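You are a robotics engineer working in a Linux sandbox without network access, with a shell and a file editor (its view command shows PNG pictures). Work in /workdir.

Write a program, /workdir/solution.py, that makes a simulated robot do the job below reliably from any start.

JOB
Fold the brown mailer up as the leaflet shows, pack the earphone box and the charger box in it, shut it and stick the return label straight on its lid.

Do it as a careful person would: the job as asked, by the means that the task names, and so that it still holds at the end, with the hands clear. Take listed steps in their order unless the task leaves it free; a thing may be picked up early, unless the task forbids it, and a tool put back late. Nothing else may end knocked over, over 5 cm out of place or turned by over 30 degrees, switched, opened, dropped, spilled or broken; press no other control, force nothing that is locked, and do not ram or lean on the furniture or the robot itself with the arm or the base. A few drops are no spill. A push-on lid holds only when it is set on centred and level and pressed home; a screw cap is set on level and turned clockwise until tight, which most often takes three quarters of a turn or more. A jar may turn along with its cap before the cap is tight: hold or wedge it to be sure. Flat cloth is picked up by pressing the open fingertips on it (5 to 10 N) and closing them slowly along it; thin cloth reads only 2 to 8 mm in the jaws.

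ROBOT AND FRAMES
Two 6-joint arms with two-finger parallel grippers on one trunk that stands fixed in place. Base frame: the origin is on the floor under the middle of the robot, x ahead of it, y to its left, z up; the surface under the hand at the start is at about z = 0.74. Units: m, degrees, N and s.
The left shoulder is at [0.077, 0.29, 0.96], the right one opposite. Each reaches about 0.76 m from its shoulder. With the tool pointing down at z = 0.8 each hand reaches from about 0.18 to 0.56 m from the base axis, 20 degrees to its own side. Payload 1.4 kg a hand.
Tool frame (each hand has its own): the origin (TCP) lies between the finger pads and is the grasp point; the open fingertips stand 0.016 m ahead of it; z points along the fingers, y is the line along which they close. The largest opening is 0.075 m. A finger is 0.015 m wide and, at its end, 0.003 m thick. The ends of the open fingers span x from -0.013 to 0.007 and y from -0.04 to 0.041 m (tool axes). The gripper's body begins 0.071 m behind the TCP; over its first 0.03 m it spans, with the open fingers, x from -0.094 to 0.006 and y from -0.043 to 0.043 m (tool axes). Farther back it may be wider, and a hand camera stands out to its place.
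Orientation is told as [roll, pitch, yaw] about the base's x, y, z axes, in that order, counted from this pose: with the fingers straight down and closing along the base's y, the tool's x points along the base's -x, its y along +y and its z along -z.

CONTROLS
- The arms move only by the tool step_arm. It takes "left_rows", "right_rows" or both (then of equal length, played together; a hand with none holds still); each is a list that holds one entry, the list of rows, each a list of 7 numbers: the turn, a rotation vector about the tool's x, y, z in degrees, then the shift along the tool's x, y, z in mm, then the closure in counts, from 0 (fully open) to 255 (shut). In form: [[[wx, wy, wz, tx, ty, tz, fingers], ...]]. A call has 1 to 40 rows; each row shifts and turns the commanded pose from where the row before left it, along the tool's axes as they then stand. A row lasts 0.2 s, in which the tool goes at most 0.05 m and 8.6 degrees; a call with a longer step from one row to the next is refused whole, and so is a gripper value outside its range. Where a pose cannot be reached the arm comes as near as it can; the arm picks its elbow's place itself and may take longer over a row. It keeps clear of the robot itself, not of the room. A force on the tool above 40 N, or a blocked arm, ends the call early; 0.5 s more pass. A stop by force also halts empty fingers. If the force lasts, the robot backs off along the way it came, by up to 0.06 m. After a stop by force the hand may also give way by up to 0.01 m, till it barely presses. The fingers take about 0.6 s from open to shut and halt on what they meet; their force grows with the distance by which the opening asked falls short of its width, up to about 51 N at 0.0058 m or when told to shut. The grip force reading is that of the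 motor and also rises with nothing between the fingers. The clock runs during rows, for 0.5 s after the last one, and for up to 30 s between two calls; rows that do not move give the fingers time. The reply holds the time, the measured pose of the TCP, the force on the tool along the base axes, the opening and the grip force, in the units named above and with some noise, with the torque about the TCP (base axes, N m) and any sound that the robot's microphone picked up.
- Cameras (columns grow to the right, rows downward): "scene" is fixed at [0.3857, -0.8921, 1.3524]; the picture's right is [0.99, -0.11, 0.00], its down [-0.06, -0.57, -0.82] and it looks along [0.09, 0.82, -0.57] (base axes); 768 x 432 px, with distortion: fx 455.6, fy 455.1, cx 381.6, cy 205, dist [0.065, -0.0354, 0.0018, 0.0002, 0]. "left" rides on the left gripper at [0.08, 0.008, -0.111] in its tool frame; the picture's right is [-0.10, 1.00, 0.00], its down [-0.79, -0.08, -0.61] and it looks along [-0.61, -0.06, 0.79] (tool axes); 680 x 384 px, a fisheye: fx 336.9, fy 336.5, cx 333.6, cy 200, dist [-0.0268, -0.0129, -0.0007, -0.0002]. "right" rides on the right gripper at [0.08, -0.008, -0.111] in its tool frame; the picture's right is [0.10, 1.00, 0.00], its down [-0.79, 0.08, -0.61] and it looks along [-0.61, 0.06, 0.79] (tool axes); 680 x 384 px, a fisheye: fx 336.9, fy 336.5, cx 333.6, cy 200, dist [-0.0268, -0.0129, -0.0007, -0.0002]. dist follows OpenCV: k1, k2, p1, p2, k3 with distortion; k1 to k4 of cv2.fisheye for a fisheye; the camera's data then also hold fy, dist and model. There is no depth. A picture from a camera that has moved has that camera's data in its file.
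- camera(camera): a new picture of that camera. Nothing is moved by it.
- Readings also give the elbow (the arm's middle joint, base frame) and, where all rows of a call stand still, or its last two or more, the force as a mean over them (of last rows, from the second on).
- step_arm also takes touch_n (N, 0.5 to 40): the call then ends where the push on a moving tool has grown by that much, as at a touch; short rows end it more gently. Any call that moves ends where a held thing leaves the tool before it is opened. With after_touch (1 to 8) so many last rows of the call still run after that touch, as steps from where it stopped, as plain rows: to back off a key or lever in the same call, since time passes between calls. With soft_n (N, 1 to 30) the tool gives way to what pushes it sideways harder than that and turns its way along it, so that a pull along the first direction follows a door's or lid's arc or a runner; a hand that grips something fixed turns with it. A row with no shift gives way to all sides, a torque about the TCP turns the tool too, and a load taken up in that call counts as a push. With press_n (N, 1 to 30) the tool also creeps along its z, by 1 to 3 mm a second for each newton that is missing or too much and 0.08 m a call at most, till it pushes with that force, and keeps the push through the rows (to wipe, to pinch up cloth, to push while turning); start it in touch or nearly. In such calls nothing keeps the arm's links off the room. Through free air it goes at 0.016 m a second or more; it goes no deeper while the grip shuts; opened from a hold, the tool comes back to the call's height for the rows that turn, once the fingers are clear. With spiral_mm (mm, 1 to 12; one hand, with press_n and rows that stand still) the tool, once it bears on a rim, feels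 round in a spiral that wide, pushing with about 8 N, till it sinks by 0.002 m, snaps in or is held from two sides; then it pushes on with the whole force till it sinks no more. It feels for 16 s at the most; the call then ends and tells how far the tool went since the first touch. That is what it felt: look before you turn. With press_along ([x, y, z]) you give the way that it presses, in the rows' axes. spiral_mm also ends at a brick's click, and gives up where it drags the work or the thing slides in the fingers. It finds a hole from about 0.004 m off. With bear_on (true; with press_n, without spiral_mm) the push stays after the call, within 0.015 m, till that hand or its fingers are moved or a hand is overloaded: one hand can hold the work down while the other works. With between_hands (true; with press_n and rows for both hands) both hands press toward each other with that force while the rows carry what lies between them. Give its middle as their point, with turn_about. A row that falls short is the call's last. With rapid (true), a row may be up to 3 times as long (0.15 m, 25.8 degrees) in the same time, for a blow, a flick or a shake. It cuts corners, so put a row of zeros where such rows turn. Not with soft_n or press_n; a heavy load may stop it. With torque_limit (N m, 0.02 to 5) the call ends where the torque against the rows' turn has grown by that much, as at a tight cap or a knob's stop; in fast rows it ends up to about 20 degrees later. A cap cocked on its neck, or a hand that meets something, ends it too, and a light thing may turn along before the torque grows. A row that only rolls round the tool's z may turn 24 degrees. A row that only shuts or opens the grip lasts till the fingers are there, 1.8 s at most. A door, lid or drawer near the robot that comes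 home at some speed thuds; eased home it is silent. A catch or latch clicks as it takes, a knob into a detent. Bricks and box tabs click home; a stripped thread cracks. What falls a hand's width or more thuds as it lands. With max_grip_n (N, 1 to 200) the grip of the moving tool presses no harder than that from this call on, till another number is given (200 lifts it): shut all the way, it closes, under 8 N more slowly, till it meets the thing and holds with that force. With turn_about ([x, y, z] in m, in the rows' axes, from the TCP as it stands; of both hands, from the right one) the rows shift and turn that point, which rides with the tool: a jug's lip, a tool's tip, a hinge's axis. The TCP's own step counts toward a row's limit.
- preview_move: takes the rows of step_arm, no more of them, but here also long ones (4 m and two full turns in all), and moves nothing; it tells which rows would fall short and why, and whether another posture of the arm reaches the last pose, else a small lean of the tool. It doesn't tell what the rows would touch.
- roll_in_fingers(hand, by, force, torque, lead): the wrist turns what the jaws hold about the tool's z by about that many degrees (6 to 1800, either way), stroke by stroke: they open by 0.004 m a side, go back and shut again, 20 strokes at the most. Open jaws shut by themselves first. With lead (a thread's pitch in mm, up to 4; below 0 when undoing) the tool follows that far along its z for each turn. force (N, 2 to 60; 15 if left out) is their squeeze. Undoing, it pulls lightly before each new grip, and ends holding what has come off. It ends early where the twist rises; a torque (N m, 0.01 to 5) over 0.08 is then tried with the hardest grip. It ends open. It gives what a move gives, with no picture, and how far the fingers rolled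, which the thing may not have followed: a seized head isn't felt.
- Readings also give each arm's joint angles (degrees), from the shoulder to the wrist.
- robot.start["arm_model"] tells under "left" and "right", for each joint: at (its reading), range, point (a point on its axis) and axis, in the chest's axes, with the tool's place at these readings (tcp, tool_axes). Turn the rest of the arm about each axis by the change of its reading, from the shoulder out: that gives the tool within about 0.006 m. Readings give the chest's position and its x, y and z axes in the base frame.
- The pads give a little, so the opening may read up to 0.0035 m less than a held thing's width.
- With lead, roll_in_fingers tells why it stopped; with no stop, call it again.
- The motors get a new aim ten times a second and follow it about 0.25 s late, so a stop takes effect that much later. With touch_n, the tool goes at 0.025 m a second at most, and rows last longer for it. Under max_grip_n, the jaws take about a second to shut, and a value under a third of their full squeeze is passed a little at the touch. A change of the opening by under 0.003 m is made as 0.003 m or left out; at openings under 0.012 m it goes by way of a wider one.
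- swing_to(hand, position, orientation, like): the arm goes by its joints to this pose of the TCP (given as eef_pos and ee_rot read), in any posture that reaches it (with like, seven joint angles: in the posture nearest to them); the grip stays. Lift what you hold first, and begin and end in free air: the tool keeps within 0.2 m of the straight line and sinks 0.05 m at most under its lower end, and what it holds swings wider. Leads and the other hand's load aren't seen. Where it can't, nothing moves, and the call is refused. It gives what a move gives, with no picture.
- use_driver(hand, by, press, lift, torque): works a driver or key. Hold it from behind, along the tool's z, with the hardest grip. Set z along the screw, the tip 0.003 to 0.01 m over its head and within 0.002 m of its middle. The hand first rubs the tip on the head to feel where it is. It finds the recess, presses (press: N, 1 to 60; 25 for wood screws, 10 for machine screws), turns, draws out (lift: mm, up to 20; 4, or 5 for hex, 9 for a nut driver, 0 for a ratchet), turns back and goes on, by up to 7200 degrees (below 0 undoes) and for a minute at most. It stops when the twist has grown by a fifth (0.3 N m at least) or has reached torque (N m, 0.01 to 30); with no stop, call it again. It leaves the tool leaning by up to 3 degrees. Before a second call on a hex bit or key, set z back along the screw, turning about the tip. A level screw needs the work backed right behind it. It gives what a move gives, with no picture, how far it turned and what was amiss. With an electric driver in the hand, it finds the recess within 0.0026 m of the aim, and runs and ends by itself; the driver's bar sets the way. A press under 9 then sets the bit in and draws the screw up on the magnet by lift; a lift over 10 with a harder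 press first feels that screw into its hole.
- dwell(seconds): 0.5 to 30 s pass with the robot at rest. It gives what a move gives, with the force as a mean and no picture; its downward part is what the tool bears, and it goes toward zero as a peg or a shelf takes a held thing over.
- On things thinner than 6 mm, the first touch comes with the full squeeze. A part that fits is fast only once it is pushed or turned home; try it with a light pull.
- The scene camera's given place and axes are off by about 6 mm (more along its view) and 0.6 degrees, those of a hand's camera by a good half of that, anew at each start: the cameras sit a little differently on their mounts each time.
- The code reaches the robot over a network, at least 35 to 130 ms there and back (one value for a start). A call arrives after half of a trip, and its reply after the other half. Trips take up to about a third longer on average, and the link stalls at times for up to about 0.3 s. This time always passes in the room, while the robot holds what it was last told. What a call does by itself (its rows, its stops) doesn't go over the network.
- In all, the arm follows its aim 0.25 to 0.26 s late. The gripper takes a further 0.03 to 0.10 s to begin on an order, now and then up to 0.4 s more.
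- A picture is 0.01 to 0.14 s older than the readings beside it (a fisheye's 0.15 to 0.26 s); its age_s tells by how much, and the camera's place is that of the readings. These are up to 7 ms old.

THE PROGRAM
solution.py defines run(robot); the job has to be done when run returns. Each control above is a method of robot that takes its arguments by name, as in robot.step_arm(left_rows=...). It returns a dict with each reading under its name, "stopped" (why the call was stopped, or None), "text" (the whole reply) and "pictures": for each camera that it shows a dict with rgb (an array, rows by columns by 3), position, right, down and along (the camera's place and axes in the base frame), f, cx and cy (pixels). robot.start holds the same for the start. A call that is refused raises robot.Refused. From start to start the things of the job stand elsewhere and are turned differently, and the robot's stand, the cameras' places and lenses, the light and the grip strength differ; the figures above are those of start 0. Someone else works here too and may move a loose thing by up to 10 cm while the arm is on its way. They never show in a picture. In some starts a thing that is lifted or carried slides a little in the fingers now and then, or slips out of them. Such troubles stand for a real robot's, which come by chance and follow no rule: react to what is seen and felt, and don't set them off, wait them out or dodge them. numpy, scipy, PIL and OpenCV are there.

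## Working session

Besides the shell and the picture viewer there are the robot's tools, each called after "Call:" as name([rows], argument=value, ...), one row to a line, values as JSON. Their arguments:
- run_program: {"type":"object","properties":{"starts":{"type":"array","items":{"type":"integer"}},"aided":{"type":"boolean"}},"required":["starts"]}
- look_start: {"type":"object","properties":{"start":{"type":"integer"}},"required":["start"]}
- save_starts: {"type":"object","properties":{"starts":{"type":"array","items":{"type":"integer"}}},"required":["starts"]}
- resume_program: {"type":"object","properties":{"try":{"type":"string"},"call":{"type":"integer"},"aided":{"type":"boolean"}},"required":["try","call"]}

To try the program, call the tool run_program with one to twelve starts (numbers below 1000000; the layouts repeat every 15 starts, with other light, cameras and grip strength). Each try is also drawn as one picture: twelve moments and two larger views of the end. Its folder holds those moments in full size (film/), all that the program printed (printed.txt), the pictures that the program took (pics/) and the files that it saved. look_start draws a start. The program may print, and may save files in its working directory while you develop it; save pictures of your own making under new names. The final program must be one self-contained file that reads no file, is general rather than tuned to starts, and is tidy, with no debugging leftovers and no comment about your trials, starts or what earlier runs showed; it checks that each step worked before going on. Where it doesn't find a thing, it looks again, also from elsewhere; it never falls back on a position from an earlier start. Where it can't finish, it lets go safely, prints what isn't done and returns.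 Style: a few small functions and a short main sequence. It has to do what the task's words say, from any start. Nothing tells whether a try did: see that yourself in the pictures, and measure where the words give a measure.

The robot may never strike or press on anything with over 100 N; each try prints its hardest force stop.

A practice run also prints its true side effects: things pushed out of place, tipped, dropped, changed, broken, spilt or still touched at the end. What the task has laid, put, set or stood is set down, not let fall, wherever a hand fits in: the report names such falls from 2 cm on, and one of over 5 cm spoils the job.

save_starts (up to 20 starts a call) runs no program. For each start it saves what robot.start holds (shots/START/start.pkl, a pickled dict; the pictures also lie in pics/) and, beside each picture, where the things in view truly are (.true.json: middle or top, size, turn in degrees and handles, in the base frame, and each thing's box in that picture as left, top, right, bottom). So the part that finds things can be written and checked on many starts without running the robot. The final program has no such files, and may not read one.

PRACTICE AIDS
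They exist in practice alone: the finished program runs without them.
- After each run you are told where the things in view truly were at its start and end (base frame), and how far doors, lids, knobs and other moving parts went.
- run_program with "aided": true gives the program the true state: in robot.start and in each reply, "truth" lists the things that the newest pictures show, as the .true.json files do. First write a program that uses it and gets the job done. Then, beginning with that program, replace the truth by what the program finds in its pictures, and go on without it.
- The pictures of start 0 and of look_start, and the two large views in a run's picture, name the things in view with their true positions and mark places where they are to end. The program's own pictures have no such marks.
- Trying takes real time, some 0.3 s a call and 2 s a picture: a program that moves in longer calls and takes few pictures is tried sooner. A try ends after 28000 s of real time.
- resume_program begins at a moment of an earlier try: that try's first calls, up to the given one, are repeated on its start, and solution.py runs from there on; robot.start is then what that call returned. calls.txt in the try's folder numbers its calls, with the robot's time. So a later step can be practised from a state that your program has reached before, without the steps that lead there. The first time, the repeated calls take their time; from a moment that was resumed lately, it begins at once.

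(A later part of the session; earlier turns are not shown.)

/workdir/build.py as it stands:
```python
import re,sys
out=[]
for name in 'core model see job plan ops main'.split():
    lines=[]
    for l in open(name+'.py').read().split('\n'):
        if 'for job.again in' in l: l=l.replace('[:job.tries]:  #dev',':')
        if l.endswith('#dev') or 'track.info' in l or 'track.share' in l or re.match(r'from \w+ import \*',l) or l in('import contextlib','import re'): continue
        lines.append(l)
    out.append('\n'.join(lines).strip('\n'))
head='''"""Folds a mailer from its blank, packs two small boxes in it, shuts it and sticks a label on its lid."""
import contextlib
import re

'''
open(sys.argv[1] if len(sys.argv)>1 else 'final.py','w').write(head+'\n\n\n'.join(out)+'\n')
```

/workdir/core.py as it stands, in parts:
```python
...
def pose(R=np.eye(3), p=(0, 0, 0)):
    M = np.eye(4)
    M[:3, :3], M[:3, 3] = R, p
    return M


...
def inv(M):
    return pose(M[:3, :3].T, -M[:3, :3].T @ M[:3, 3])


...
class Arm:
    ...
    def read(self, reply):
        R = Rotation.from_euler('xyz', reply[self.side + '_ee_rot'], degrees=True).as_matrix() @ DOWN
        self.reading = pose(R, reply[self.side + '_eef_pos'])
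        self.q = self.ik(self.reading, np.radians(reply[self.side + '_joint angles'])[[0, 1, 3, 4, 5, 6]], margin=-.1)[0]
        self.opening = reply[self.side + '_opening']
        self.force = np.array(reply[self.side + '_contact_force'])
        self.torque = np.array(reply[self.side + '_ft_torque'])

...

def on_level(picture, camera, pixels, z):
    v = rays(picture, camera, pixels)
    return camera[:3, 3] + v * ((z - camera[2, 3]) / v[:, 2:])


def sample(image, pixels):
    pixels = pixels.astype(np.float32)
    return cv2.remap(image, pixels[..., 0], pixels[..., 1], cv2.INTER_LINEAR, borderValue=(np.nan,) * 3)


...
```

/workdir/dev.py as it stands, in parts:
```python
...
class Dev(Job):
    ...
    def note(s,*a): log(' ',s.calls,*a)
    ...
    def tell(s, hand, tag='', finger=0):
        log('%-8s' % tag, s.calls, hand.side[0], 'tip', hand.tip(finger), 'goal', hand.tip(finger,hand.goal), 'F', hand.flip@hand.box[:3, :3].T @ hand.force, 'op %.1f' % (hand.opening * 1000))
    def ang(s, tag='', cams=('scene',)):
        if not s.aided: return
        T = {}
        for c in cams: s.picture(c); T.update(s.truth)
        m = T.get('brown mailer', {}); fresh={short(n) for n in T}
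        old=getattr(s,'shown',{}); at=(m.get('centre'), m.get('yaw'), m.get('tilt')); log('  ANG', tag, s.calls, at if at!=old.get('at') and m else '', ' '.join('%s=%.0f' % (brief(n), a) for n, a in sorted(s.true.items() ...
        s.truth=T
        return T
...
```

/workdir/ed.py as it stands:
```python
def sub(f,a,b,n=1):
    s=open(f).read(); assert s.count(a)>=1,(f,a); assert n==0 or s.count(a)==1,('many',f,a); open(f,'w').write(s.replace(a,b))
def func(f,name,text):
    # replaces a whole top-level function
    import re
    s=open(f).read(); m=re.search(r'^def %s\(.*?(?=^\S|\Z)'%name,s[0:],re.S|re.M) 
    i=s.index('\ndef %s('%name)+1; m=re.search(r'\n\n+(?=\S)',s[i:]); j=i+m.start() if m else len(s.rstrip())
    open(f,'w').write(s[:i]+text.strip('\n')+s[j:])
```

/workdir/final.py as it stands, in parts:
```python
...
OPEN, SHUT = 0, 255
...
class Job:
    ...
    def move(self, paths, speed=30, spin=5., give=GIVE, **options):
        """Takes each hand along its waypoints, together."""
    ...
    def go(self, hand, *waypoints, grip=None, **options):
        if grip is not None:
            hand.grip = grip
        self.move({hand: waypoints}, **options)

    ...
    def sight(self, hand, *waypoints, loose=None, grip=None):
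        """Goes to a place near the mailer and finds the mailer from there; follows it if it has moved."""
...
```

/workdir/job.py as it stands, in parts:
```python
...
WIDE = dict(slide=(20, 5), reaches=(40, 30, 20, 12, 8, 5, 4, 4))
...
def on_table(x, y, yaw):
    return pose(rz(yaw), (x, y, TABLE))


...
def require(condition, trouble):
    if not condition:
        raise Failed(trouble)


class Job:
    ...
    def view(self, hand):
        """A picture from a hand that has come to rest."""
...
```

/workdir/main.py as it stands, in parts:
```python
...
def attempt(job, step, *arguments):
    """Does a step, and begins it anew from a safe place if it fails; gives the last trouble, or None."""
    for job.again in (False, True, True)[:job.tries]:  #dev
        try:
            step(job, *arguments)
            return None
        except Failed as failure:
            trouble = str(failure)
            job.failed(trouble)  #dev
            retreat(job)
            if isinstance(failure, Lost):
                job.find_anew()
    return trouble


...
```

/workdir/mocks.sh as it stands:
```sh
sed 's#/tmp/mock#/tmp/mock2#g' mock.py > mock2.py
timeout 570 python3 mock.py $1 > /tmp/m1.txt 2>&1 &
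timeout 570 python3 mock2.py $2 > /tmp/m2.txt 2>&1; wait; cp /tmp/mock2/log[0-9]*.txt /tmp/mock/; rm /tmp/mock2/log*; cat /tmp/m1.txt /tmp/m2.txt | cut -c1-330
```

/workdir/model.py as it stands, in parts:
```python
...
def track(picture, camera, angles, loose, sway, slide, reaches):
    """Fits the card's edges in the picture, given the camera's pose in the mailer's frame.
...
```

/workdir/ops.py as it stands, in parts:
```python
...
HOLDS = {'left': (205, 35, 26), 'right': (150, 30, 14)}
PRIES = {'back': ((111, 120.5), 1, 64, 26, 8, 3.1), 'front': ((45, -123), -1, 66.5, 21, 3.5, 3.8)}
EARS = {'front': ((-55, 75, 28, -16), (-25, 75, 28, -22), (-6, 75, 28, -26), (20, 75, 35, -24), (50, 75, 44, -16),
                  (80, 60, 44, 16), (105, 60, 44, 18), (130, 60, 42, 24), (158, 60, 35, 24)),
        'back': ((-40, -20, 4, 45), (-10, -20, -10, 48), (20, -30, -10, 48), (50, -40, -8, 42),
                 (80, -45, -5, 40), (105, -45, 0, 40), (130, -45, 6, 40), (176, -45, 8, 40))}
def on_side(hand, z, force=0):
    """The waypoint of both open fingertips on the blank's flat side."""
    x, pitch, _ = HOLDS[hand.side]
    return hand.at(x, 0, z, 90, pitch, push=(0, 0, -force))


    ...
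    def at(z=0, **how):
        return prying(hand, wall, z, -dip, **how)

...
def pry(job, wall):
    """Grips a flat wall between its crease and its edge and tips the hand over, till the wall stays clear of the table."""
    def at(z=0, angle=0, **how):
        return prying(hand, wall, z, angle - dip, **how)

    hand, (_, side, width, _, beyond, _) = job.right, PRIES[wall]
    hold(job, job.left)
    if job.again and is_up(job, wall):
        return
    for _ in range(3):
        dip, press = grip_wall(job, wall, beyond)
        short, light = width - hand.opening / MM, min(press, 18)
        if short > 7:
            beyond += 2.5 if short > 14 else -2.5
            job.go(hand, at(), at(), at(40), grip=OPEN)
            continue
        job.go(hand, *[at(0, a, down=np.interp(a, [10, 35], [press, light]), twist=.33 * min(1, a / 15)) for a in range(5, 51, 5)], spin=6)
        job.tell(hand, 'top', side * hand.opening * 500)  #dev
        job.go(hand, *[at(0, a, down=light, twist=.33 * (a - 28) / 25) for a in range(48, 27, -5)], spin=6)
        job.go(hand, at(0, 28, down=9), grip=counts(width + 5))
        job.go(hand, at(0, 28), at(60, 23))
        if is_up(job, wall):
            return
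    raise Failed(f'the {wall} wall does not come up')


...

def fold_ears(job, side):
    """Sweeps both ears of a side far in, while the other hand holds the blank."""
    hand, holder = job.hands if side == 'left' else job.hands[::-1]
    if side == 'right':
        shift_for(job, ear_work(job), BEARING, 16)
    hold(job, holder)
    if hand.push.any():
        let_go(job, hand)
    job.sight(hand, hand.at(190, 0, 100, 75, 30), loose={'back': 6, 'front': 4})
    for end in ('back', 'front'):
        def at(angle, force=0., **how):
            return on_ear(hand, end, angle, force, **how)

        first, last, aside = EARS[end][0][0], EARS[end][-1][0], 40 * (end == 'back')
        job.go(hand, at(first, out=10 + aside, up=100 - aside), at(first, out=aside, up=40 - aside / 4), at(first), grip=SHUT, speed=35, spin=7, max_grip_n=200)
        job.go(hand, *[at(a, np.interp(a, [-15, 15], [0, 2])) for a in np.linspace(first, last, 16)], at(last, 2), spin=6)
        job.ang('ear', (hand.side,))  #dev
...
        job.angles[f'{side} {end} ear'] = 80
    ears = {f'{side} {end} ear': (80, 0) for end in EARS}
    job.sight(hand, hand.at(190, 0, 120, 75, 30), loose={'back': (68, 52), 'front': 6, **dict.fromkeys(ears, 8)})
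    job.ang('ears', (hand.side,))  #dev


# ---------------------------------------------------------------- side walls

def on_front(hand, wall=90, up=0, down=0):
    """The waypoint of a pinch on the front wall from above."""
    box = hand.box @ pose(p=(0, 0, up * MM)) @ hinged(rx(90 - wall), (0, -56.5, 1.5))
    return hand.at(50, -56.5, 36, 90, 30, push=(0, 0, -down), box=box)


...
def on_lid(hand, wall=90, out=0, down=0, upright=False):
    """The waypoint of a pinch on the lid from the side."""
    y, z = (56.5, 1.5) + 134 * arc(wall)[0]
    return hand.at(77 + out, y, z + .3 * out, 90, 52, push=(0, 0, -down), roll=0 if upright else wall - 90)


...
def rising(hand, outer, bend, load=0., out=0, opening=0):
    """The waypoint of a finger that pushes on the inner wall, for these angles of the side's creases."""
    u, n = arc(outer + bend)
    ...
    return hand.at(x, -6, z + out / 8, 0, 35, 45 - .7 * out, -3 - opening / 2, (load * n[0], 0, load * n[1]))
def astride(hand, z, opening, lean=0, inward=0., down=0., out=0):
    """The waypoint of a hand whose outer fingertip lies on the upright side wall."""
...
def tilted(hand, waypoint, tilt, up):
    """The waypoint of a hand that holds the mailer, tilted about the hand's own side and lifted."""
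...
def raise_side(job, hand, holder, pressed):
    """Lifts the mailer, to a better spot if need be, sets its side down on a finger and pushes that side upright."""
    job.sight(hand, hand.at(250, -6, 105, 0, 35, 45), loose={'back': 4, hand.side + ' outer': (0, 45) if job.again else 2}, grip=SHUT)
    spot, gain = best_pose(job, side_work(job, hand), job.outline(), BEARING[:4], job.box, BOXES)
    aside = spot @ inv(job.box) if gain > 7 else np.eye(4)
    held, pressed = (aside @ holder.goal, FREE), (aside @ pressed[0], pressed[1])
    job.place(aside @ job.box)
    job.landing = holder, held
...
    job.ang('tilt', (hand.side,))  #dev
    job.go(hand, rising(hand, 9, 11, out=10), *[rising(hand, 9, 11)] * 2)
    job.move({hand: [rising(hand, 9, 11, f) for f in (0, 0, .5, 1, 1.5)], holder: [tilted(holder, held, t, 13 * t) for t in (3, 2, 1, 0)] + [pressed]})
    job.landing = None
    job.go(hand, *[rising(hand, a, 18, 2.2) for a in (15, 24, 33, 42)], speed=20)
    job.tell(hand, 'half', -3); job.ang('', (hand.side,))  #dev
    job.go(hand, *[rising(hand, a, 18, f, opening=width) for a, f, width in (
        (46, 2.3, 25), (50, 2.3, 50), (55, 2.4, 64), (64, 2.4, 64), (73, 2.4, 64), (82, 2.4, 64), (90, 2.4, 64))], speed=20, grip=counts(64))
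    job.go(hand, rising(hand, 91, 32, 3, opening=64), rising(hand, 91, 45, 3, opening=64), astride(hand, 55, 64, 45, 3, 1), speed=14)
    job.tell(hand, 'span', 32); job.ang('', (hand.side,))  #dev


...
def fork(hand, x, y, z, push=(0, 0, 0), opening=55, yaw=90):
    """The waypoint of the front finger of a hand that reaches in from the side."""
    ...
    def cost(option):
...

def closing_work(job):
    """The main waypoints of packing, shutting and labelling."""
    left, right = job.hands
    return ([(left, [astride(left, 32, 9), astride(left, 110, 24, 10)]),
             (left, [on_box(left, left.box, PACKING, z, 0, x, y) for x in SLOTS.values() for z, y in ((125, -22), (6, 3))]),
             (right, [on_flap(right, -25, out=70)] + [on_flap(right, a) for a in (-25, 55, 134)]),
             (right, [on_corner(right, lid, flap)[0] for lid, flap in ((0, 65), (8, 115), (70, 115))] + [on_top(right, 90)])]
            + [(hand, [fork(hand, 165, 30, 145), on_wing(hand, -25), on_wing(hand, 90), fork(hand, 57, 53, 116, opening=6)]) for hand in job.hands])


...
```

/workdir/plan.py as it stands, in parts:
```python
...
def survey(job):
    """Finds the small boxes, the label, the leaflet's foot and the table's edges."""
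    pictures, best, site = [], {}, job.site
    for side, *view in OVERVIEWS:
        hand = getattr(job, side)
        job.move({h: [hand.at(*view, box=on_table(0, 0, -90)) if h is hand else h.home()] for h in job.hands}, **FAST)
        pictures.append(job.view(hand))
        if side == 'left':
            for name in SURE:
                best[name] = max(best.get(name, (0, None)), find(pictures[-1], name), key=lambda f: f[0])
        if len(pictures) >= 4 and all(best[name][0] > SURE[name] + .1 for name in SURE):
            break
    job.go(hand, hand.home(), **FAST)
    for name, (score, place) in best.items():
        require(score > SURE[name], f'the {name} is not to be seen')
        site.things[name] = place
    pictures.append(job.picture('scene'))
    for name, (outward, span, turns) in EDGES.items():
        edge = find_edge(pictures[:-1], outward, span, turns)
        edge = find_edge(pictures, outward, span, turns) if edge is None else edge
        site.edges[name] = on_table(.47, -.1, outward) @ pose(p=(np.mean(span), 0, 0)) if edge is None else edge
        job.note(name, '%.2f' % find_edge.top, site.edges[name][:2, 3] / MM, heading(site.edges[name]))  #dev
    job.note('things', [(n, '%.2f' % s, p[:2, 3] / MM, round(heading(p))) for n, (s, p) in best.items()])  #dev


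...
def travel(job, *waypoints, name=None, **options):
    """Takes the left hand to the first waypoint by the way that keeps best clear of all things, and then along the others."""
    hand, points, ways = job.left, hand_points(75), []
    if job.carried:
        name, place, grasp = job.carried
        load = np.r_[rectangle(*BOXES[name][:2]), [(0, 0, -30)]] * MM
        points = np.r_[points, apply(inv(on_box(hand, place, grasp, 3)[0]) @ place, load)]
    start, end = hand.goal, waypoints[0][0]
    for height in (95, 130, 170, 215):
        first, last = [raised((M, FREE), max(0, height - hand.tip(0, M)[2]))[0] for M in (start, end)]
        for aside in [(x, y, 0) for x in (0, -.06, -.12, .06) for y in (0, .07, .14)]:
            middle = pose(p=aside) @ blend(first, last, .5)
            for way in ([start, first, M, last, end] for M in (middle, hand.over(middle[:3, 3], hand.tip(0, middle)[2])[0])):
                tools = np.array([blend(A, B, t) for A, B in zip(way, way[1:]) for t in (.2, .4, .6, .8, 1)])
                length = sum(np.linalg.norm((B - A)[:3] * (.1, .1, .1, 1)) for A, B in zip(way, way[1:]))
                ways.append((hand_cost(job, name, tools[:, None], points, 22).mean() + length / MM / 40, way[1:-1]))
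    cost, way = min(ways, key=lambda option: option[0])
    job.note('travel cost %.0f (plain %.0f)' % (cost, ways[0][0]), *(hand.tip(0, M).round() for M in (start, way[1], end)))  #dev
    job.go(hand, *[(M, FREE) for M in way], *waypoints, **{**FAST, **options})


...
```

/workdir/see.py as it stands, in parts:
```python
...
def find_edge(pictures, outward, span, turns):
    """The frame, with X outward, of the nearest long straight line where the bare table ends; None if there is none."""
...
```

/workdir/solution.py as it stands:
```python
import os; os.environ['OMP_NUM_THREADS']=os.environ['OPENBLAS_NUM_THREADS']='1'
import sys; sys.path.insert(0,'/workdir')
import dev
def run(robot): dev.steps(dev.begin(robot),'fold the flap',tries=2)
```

```bash
cd /workdir && cat > /tmp/e.py <<'EOF'
from ed import *
s=open('core.py').read(); a=s.index('def on_level'); b=s.index('def sample'); fn=s[a:b]; open('core.py','w').write(s[:a]+s[b:]); open('dev.py','a').write(fn)
sub('plan.py',"""    cost, way = min(ways, key=lambda option: option[0])
    job.note('travel cost %.0f (plain %.0f)' % (cost, ways[0][0])""","""    way = min(ways, key=lambda option: option[0])[1]
    job.note('travel cost %.0f (plain %.0f)' % (min(c for c, _ in ways), ways[0][0])""")
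sub('ops.py',"    hand, (_, side, width, _, beyond, _) = job.right, PRIES[wall]\n","    hand, (_, _, width, _, beyond, _) = job.right, PRIES[wall]\n")
sub('ops.py',"job.tell(hand, 'top', side * hand.opening * 500)","job.tell(hand, 'top', PRIES[wall][1] * hand.opening * 500)")
# edges: no default
sub('plan.py',"        if len(pictures) >= 4 and all(","        if len(pictures) >= 4 and not job.again and all(")
sub('plan.py',"""        edge = find_edge(pictures, outward, span, turns) if edge is None else edge
        site.edges[name] = on_table(.47, -.1, outward) @ pose(p=(np.mean(span), 0, 0)) if edge is None else edge
""","""        site.edges[name] = find_edge(pictures, outward, span, turns) if edge is None else edge
        require(site.edges[name] is not None, f'the {name} edge is not to be seen')
""")
# ear check
sub('ops.py',"def fold_ears(job, side):",'''def ears_are_in(job, hand, ears):
    """Whether the mailer's outline fits about as well with these ears turned in as with any of them left out."""
    def fit(*angles):
        *_, count, share = track(picture, inv(job.box) @ picture['pose'], {**job.angles, **dict(zip(ears, angles))}, loose, (3, .8), **WIDE)
        return count * share

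    picture, loose = job.view(hand), dict.fromkeys([*EARS, *ears], 8)
    job.note('ears in', [round(fit(*a)) for a in ((85, 82), (-30, 82), (85, -8), (-30, -8))])  #dev
    return 1.35 * fit(85, 82) > max(fit(-30, 82), fit(85, -8), fit(-30, -8))


def fold_ears(job, side):''')
sub('ops.py',"    ears = {f'{side} {end} ear': (80, 0) for end in EARS}\n","    ears = [f'{side} {end} ear' for end in EARS]\n")
sub('ops.py',"    job.ang('ears', (hand.side,))  #dev\n","    job.ang('ears', (hand.side,))  #dev\n    require(ears_are_in(job, hand, ears), f'the {side} ears do not stay in')\n")
sub('ops.py',"job.angles[f'{side} {end} ear'] = 80","job.angles[f'{side} {end} ear'] = 84")
sub('main.py',"        except Failed as failure:","        except (Failed, ValueError, cv2.error) as failure:")
EOF
PYTHONPATH=. python3 /tmp/e.py && python3 build.py && python3 /tmp/lint.py && awk 'length>155 {print FILENAME": "FNR": "$0}' core.py model.py see.py job.py plan.py ops.py main.py | grep -v '#dev'
```

```text
unused top ['run']
unused methods Failed []
unused methods Stopped []
unused methods Lost []
unused methods Arm []
unused methods Site []
unused methods Hand []
unused methods Job []
unused attrs set()
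undefined []
long [(1243, 162), (1316, 172), (1500, 162), (1508, 174), (1711, 166), (1906, 167), (1928, 165), (1929, 164)]
big [(24, 'drag'), (25, 'lead_flap'), (25, 'park'), (27, 'calibrate'), (28, 'look'), (28, 'slide'), (35, 'track'), (40, 'move')]
ops.py: 23:         job.go(hand, *[on_side(hand, z, f) for z, f in ((25, 0), (14, 0), (9, 0), (5, 0), (3, 1), (3, 2), (3, 4), (3, HOLDS[hand.side][2]))], speed=20, give=.135)
ops.py: 99:         way, rim, r, slope, bite = 1, 164, np.interp(angle, [90, 110, 130], [144, 105, 57]), 90 + np.interp(angle, [25, 90, 120], [pitch, pitch / 2 - 8, 0]), 2 + pitch / 13
ops.py: 117:     job.go(hand, *[at(a, min(1, (a - first) / (14 + .6 * first))) for a in np.arange(first + 4, last, 6)], at(last, 1), *[at(last, 1, down=10)] * 2, speed=20)
ops.py: 203:         job.go(hand, at(first, out=10 + aside, up=100 - aside), at(first, out=aside, up=40 - aside / 4), at(first), grip=SHUT, speed=35, spin=7, max_grip_n=200)
ops.py: 206:         job.go(hand, *[at(a, np.interp(a, [90, 158], [0, 1.8])) for a in np.linspace(last - 18, 80, 5)], at(80, out=20, up=10), at(80, out=50, up=70), spin=7)
ops.py: 277:     job.move({hand: [hand.at(250, -6, 105, 0, 35, 45), rising(hand, 9, 11, out=35)], holder: [tilted(holder, held, 4, 52)]}, speed=15, spin=3, max_grip_n=200)
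ops.py: 294:     job.go(hand, *[astride(hand, z, 75, 60, inward, out=out) for z, out, inward in ((80, 65, 0), (38, 60, 0), (38, 25, 1), (45, 3, 3))], speed=15, max_grip_n=200)
ops.py: 302:     for z, opening, lean, down in ((55, 64, 30, 2.5), (54, 64, 15, 2.5), (50, 58, 4, 2.5), (42, 50, 0, 2.5), (30, 42, 0, 2), (20, 36, 0, 1), (20, 26, 0, 0), (20, 16, 0, -1)):
ops.py: 512:     return fork(hand, 86 + x, 56.5 - forward + np.interp(angle, [30, 90], [4, 0]), 116 + up, (load * n[0], -load * n[1], 0), yaw=np.interp(angle, [-5, 25], [78, 90]))
ops.py: 638:     best = min([((hand, side, slant), pitch) for hand in job.hands[::-1] for side in (1, -1) for slant in (0, 12, 24) for pitch in (35, 45, 55, 65)], key=cost)
ops.py: 717: FLAT_SPOTS = np.array([(0, y, 0) for y in (-90, 0, 90, 180, 265)] + [(side * x, y, 0) for side in (-1, 1) for x, y in ((190, 0), (125, 0), (60, 180), (60, -90))]) * MM
ops.py: 739:     holding = (right, [on_front(right, 93), on_lid(right, 84), tilted(right, on_lid(right, 84), 4, 45)]) if left in hands else (left, [astride(left, 32, 9, down=8)])
ops.py: 740:     return [holding] + [(hand, [rising(hand, 9, 11, out=35), rising(hand, 9, 11), rising(hand, 42, 18), rising(hand, 90, 18, opening=64), astride(hand, 55, 64, 45),
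```

```bash
cd /workdir && cat > /tmp/e.py <<'EOF'
from ed import *
f='ops.py'
sub(f,"""        job.go(hand, *[on_side(hand, z, f) for z, f in ((25, 0), (14, 0), (9, 0), (5, 0), (3, 1), (3, 2), (3, 4), (3, HOLDS[hand.side][2]))], speed=20, give=.135)
""","""        lowering = (25, 0), (14, 0), (9, 0), (5, 0), (3, 1), (3, 2), (3, 4), (3, HOLDS[hand.side][2])
        job.go(hand, *[on_side(hand, z, force) for z, force in lowering], speed=20, give=.135)
""")
sub(f,"""        way, rim, r, slope, bite = 1, 164, np.interp(angle, [90, 110, 130], [144, 105, 57]), 90 + np.interp(angle, [25, 90, 120], [pitch, pitch / 2 - 8, 0]), 2 + pitch / 13
""","""        way, rim, r = 1, 164, np.interp(angle, [90, 110, 130], [144, 105, 57])
        slope, bite = 90 + np.interp(angle, [25, 90, 120], [pitch, pitch / 2 - 8, 0]), 2 + pitch / 13
""")
sub(f,"""    job.go(hand, *[at(a, min(1, (a - first) / (14 + .6 * first))) for a in np.arange(first + 4, last, 6)], at(last, 1), *[at(last, 1, down=10)] * 2, speed=20)
""","""    sweep = [at(a, min(1, (a - first) / (14 + .6 * first))) for a in np.arange(first + 4, last, 6)]
    job.go(hand, *sweep, at(last, 1), *[at(last, 1, down=10)] * 2, speed=20)
""")
sub(f,"""        job.go(hand, at(first, out=10 + aside, up=100 - aside), at(first, out=aside, up=40 - aside / 4), at(first), grip=SHUT, speed=35, spin=7, max_grip_n=200)
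""","""        approach = at(first, out=10 + aside, up=100 - aside), at(first, out=aside, up=40 - aside / 4), at(first)
        job.go(hand, *approach, grip=SHUT, speed=35, spin=7, max_grip_n=200)
""")
sub(f,"""        job.go(hand, *[at(a, np.interp(a, [90, 158], [0, 1.8])) for a in np.linspace(last - 18, 80, 5)], at(80, out=20, up=10), at(80, out=50, up=70), spin=7)
""","""        easing = [at(a, np.interp(a, [90, 158], [0, 1.8])) for a in np.linspace(last - 18, 80, 5)]
        job.go(hand, *easing, at(80, out=20, up=10), at(80, out=50, up=70), spin=7)
""")
sub(f,"""    job.sight(hand, hand.at(250, -6, 105, 0, 35, 45), loose={'back': 4, hand.side""","""    job.sight(hand, hand.at(*BESIDE), loose={'back': 4, hand.side""")
sub(f,"job.move({hand: [hand.at(250, -6, 105, 0, 35, 45), rising(hand, 9, 11, out=35)], holder:","job.move({hand: [hand.at(*BESIDE), rising(hand, 9, 11, out=35)], holder:")
sub(f,"""# ---------------------------------------------------------------- side walls

""","""# ---------------------------------------------------------------- side walls
BESIDE = (250, -6, 105, 0, 35, 45)
ROLLING = ((55, 64, 30, 2.5), (54, 64, 15, 2.5), (50, 58, 4, 2.5), (42, 50, 0, 2.5), (30, 42, 0, 2), (20, 36, 0, 1), (20, 26, 0, 0), (20, 16, 0, -1))


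""")
sub(f,"""in ((55, 64, 30, 2.5), (54, 64, 15, 2.5), (50, 58, 4, 2.5), (42, 50, 0, 2.5), (30, 42, 0, 2), (20, 36, 0, 1), (20, 26, 0, 0), (20, 16, 0, -1)):""","in ROLLING:")
sub(f,"""    job.go(hand, *[astride(hand, z, 75, 60, inward, out=out) for z, out, inward in ((80, 65, 0), (38, 60, 0), (38, 25, 1), (45, 3, 3))], speed=15, max_grip_n=200)
""","""    pushing = [astride(hand, z, 75, 60, inward, out=out) for z, out, inward in ((80, 65, 0), (38, 60, 0), (38, 25, 1), (45, 3, 3))]
    job.go(hand, *pushing, speed=15, max_grip_n=200)
""")
sub(f,"""    return fork(hand, 86 + x, 56.5 - forward + np.interp(angle, [30, 90], [4, 0]), 116 + up, (load * n[0], -load * n[1], 0), yaw=np.interp(angle, [-5, 25], [78, 90]))
""","""    y, yaw = 56.5 - forward + np.interp(angle, [30, 90], [4, 0]), np.interp(angle, [-5, 25], [78, 90])
    return fork(hand, 86 + x, y, 116 + up, (load * n[0], -load * n[1], 0), yaw=yaw)
""")
sub(f,"""    best = min([((hand, side, slant), pitch) for hand in job.hands[::-1] for side in (1, -1) for slant in (0, 12, 24) for pitch in (35, 45, 55, 65)], key=cost)
    job.note('label grasp', best[0][0].side, best[0][1:], best[1], 'cost %.0f' % cost(best) ** .5)  #dev
    return best
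""","""    grasps = [(hand, side, slant) for hand in job.hands[::-1] for side in (1, -1) for slant in (0, 12, 24)]
    best = min([(grasp, pitch) for grasp in grasps for pitch in (35, 45, 55, 65)], key=cost); job.note('label grasp', best[0][0].side, best[0][1:], best[1], 'cost %.0f' % cost(best) ** .5)  #dev
    return min([(grasp, pitch) for grasp in grasps for pitch in (35, 45, 55, 65)], key=cost)
""")
sub(f,"""for y in (-90, 0, 90, 180, 265)] + [(side""","""for y in (-90, 0, 90, 180, 265)]
                      + [(side""")
a=open(f).read(); i=a.index("    holding = (right, [on_front"); j=a.index("def closing_work")
open(f,'w').write(a[:i]+"""    on_back = right, [on_front(right, 93), on_lid(right, 84), tilted(right, on_lid(right, 84), 4, 45)]
    return ([on_back if left in hands else (left, [astride(left, 32, 9, down=8)])]
            + [(hand, [rising(hand, 9, 11, out=35), rising(hand, 9, 11), rising(hand, 42, 18), rising(hand, 90, 18, opening=64),
                       astride(hand, 55, 64, 45), astride(hand, 20, 20), astride(hand, 20, 9, down=11)]) for hand in hands])


"""+a[j:])
EOF
PYTHONPATH=. python3 /tmp/e.py && python3 build.py && python3 /tmp/lint.py | tail -3 && sh mocks.sh "4" "7" && grep -h "ears in" /tmp/mock/log4.txt /tmp/mock/log7.txt; python3 build.py solution.py; python3 -c "import solution"
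```

```text
undefined []
long []
big [(24, 'drag'), (25, 'lead_flap'), (25, 'park'), (27, 'calibrate'), (28, 'look'), (28, 'slide'), (35, 'track'), (40, 'move')]
4 t 643 calls 502 real 65 
7 t 647 calls 506 real 58 lead_flap/r/room-1
  179 ears in [172, 134, 122, 89]
== DONE turn the right ears in (cpu 6) 226.4000000000001
  198 ears in [146, 108, 94, 65]
== DONE turn the left ears in (cpu 2) 260.90000000000003
  205 ears in [164, 126, 113, 82]
== DONE turn the right ears in (cpu 6) 261.0
  224 ears in [142, 105, 92, 61]
== DONE turn the left ears in (cpu 2) 295.5
```

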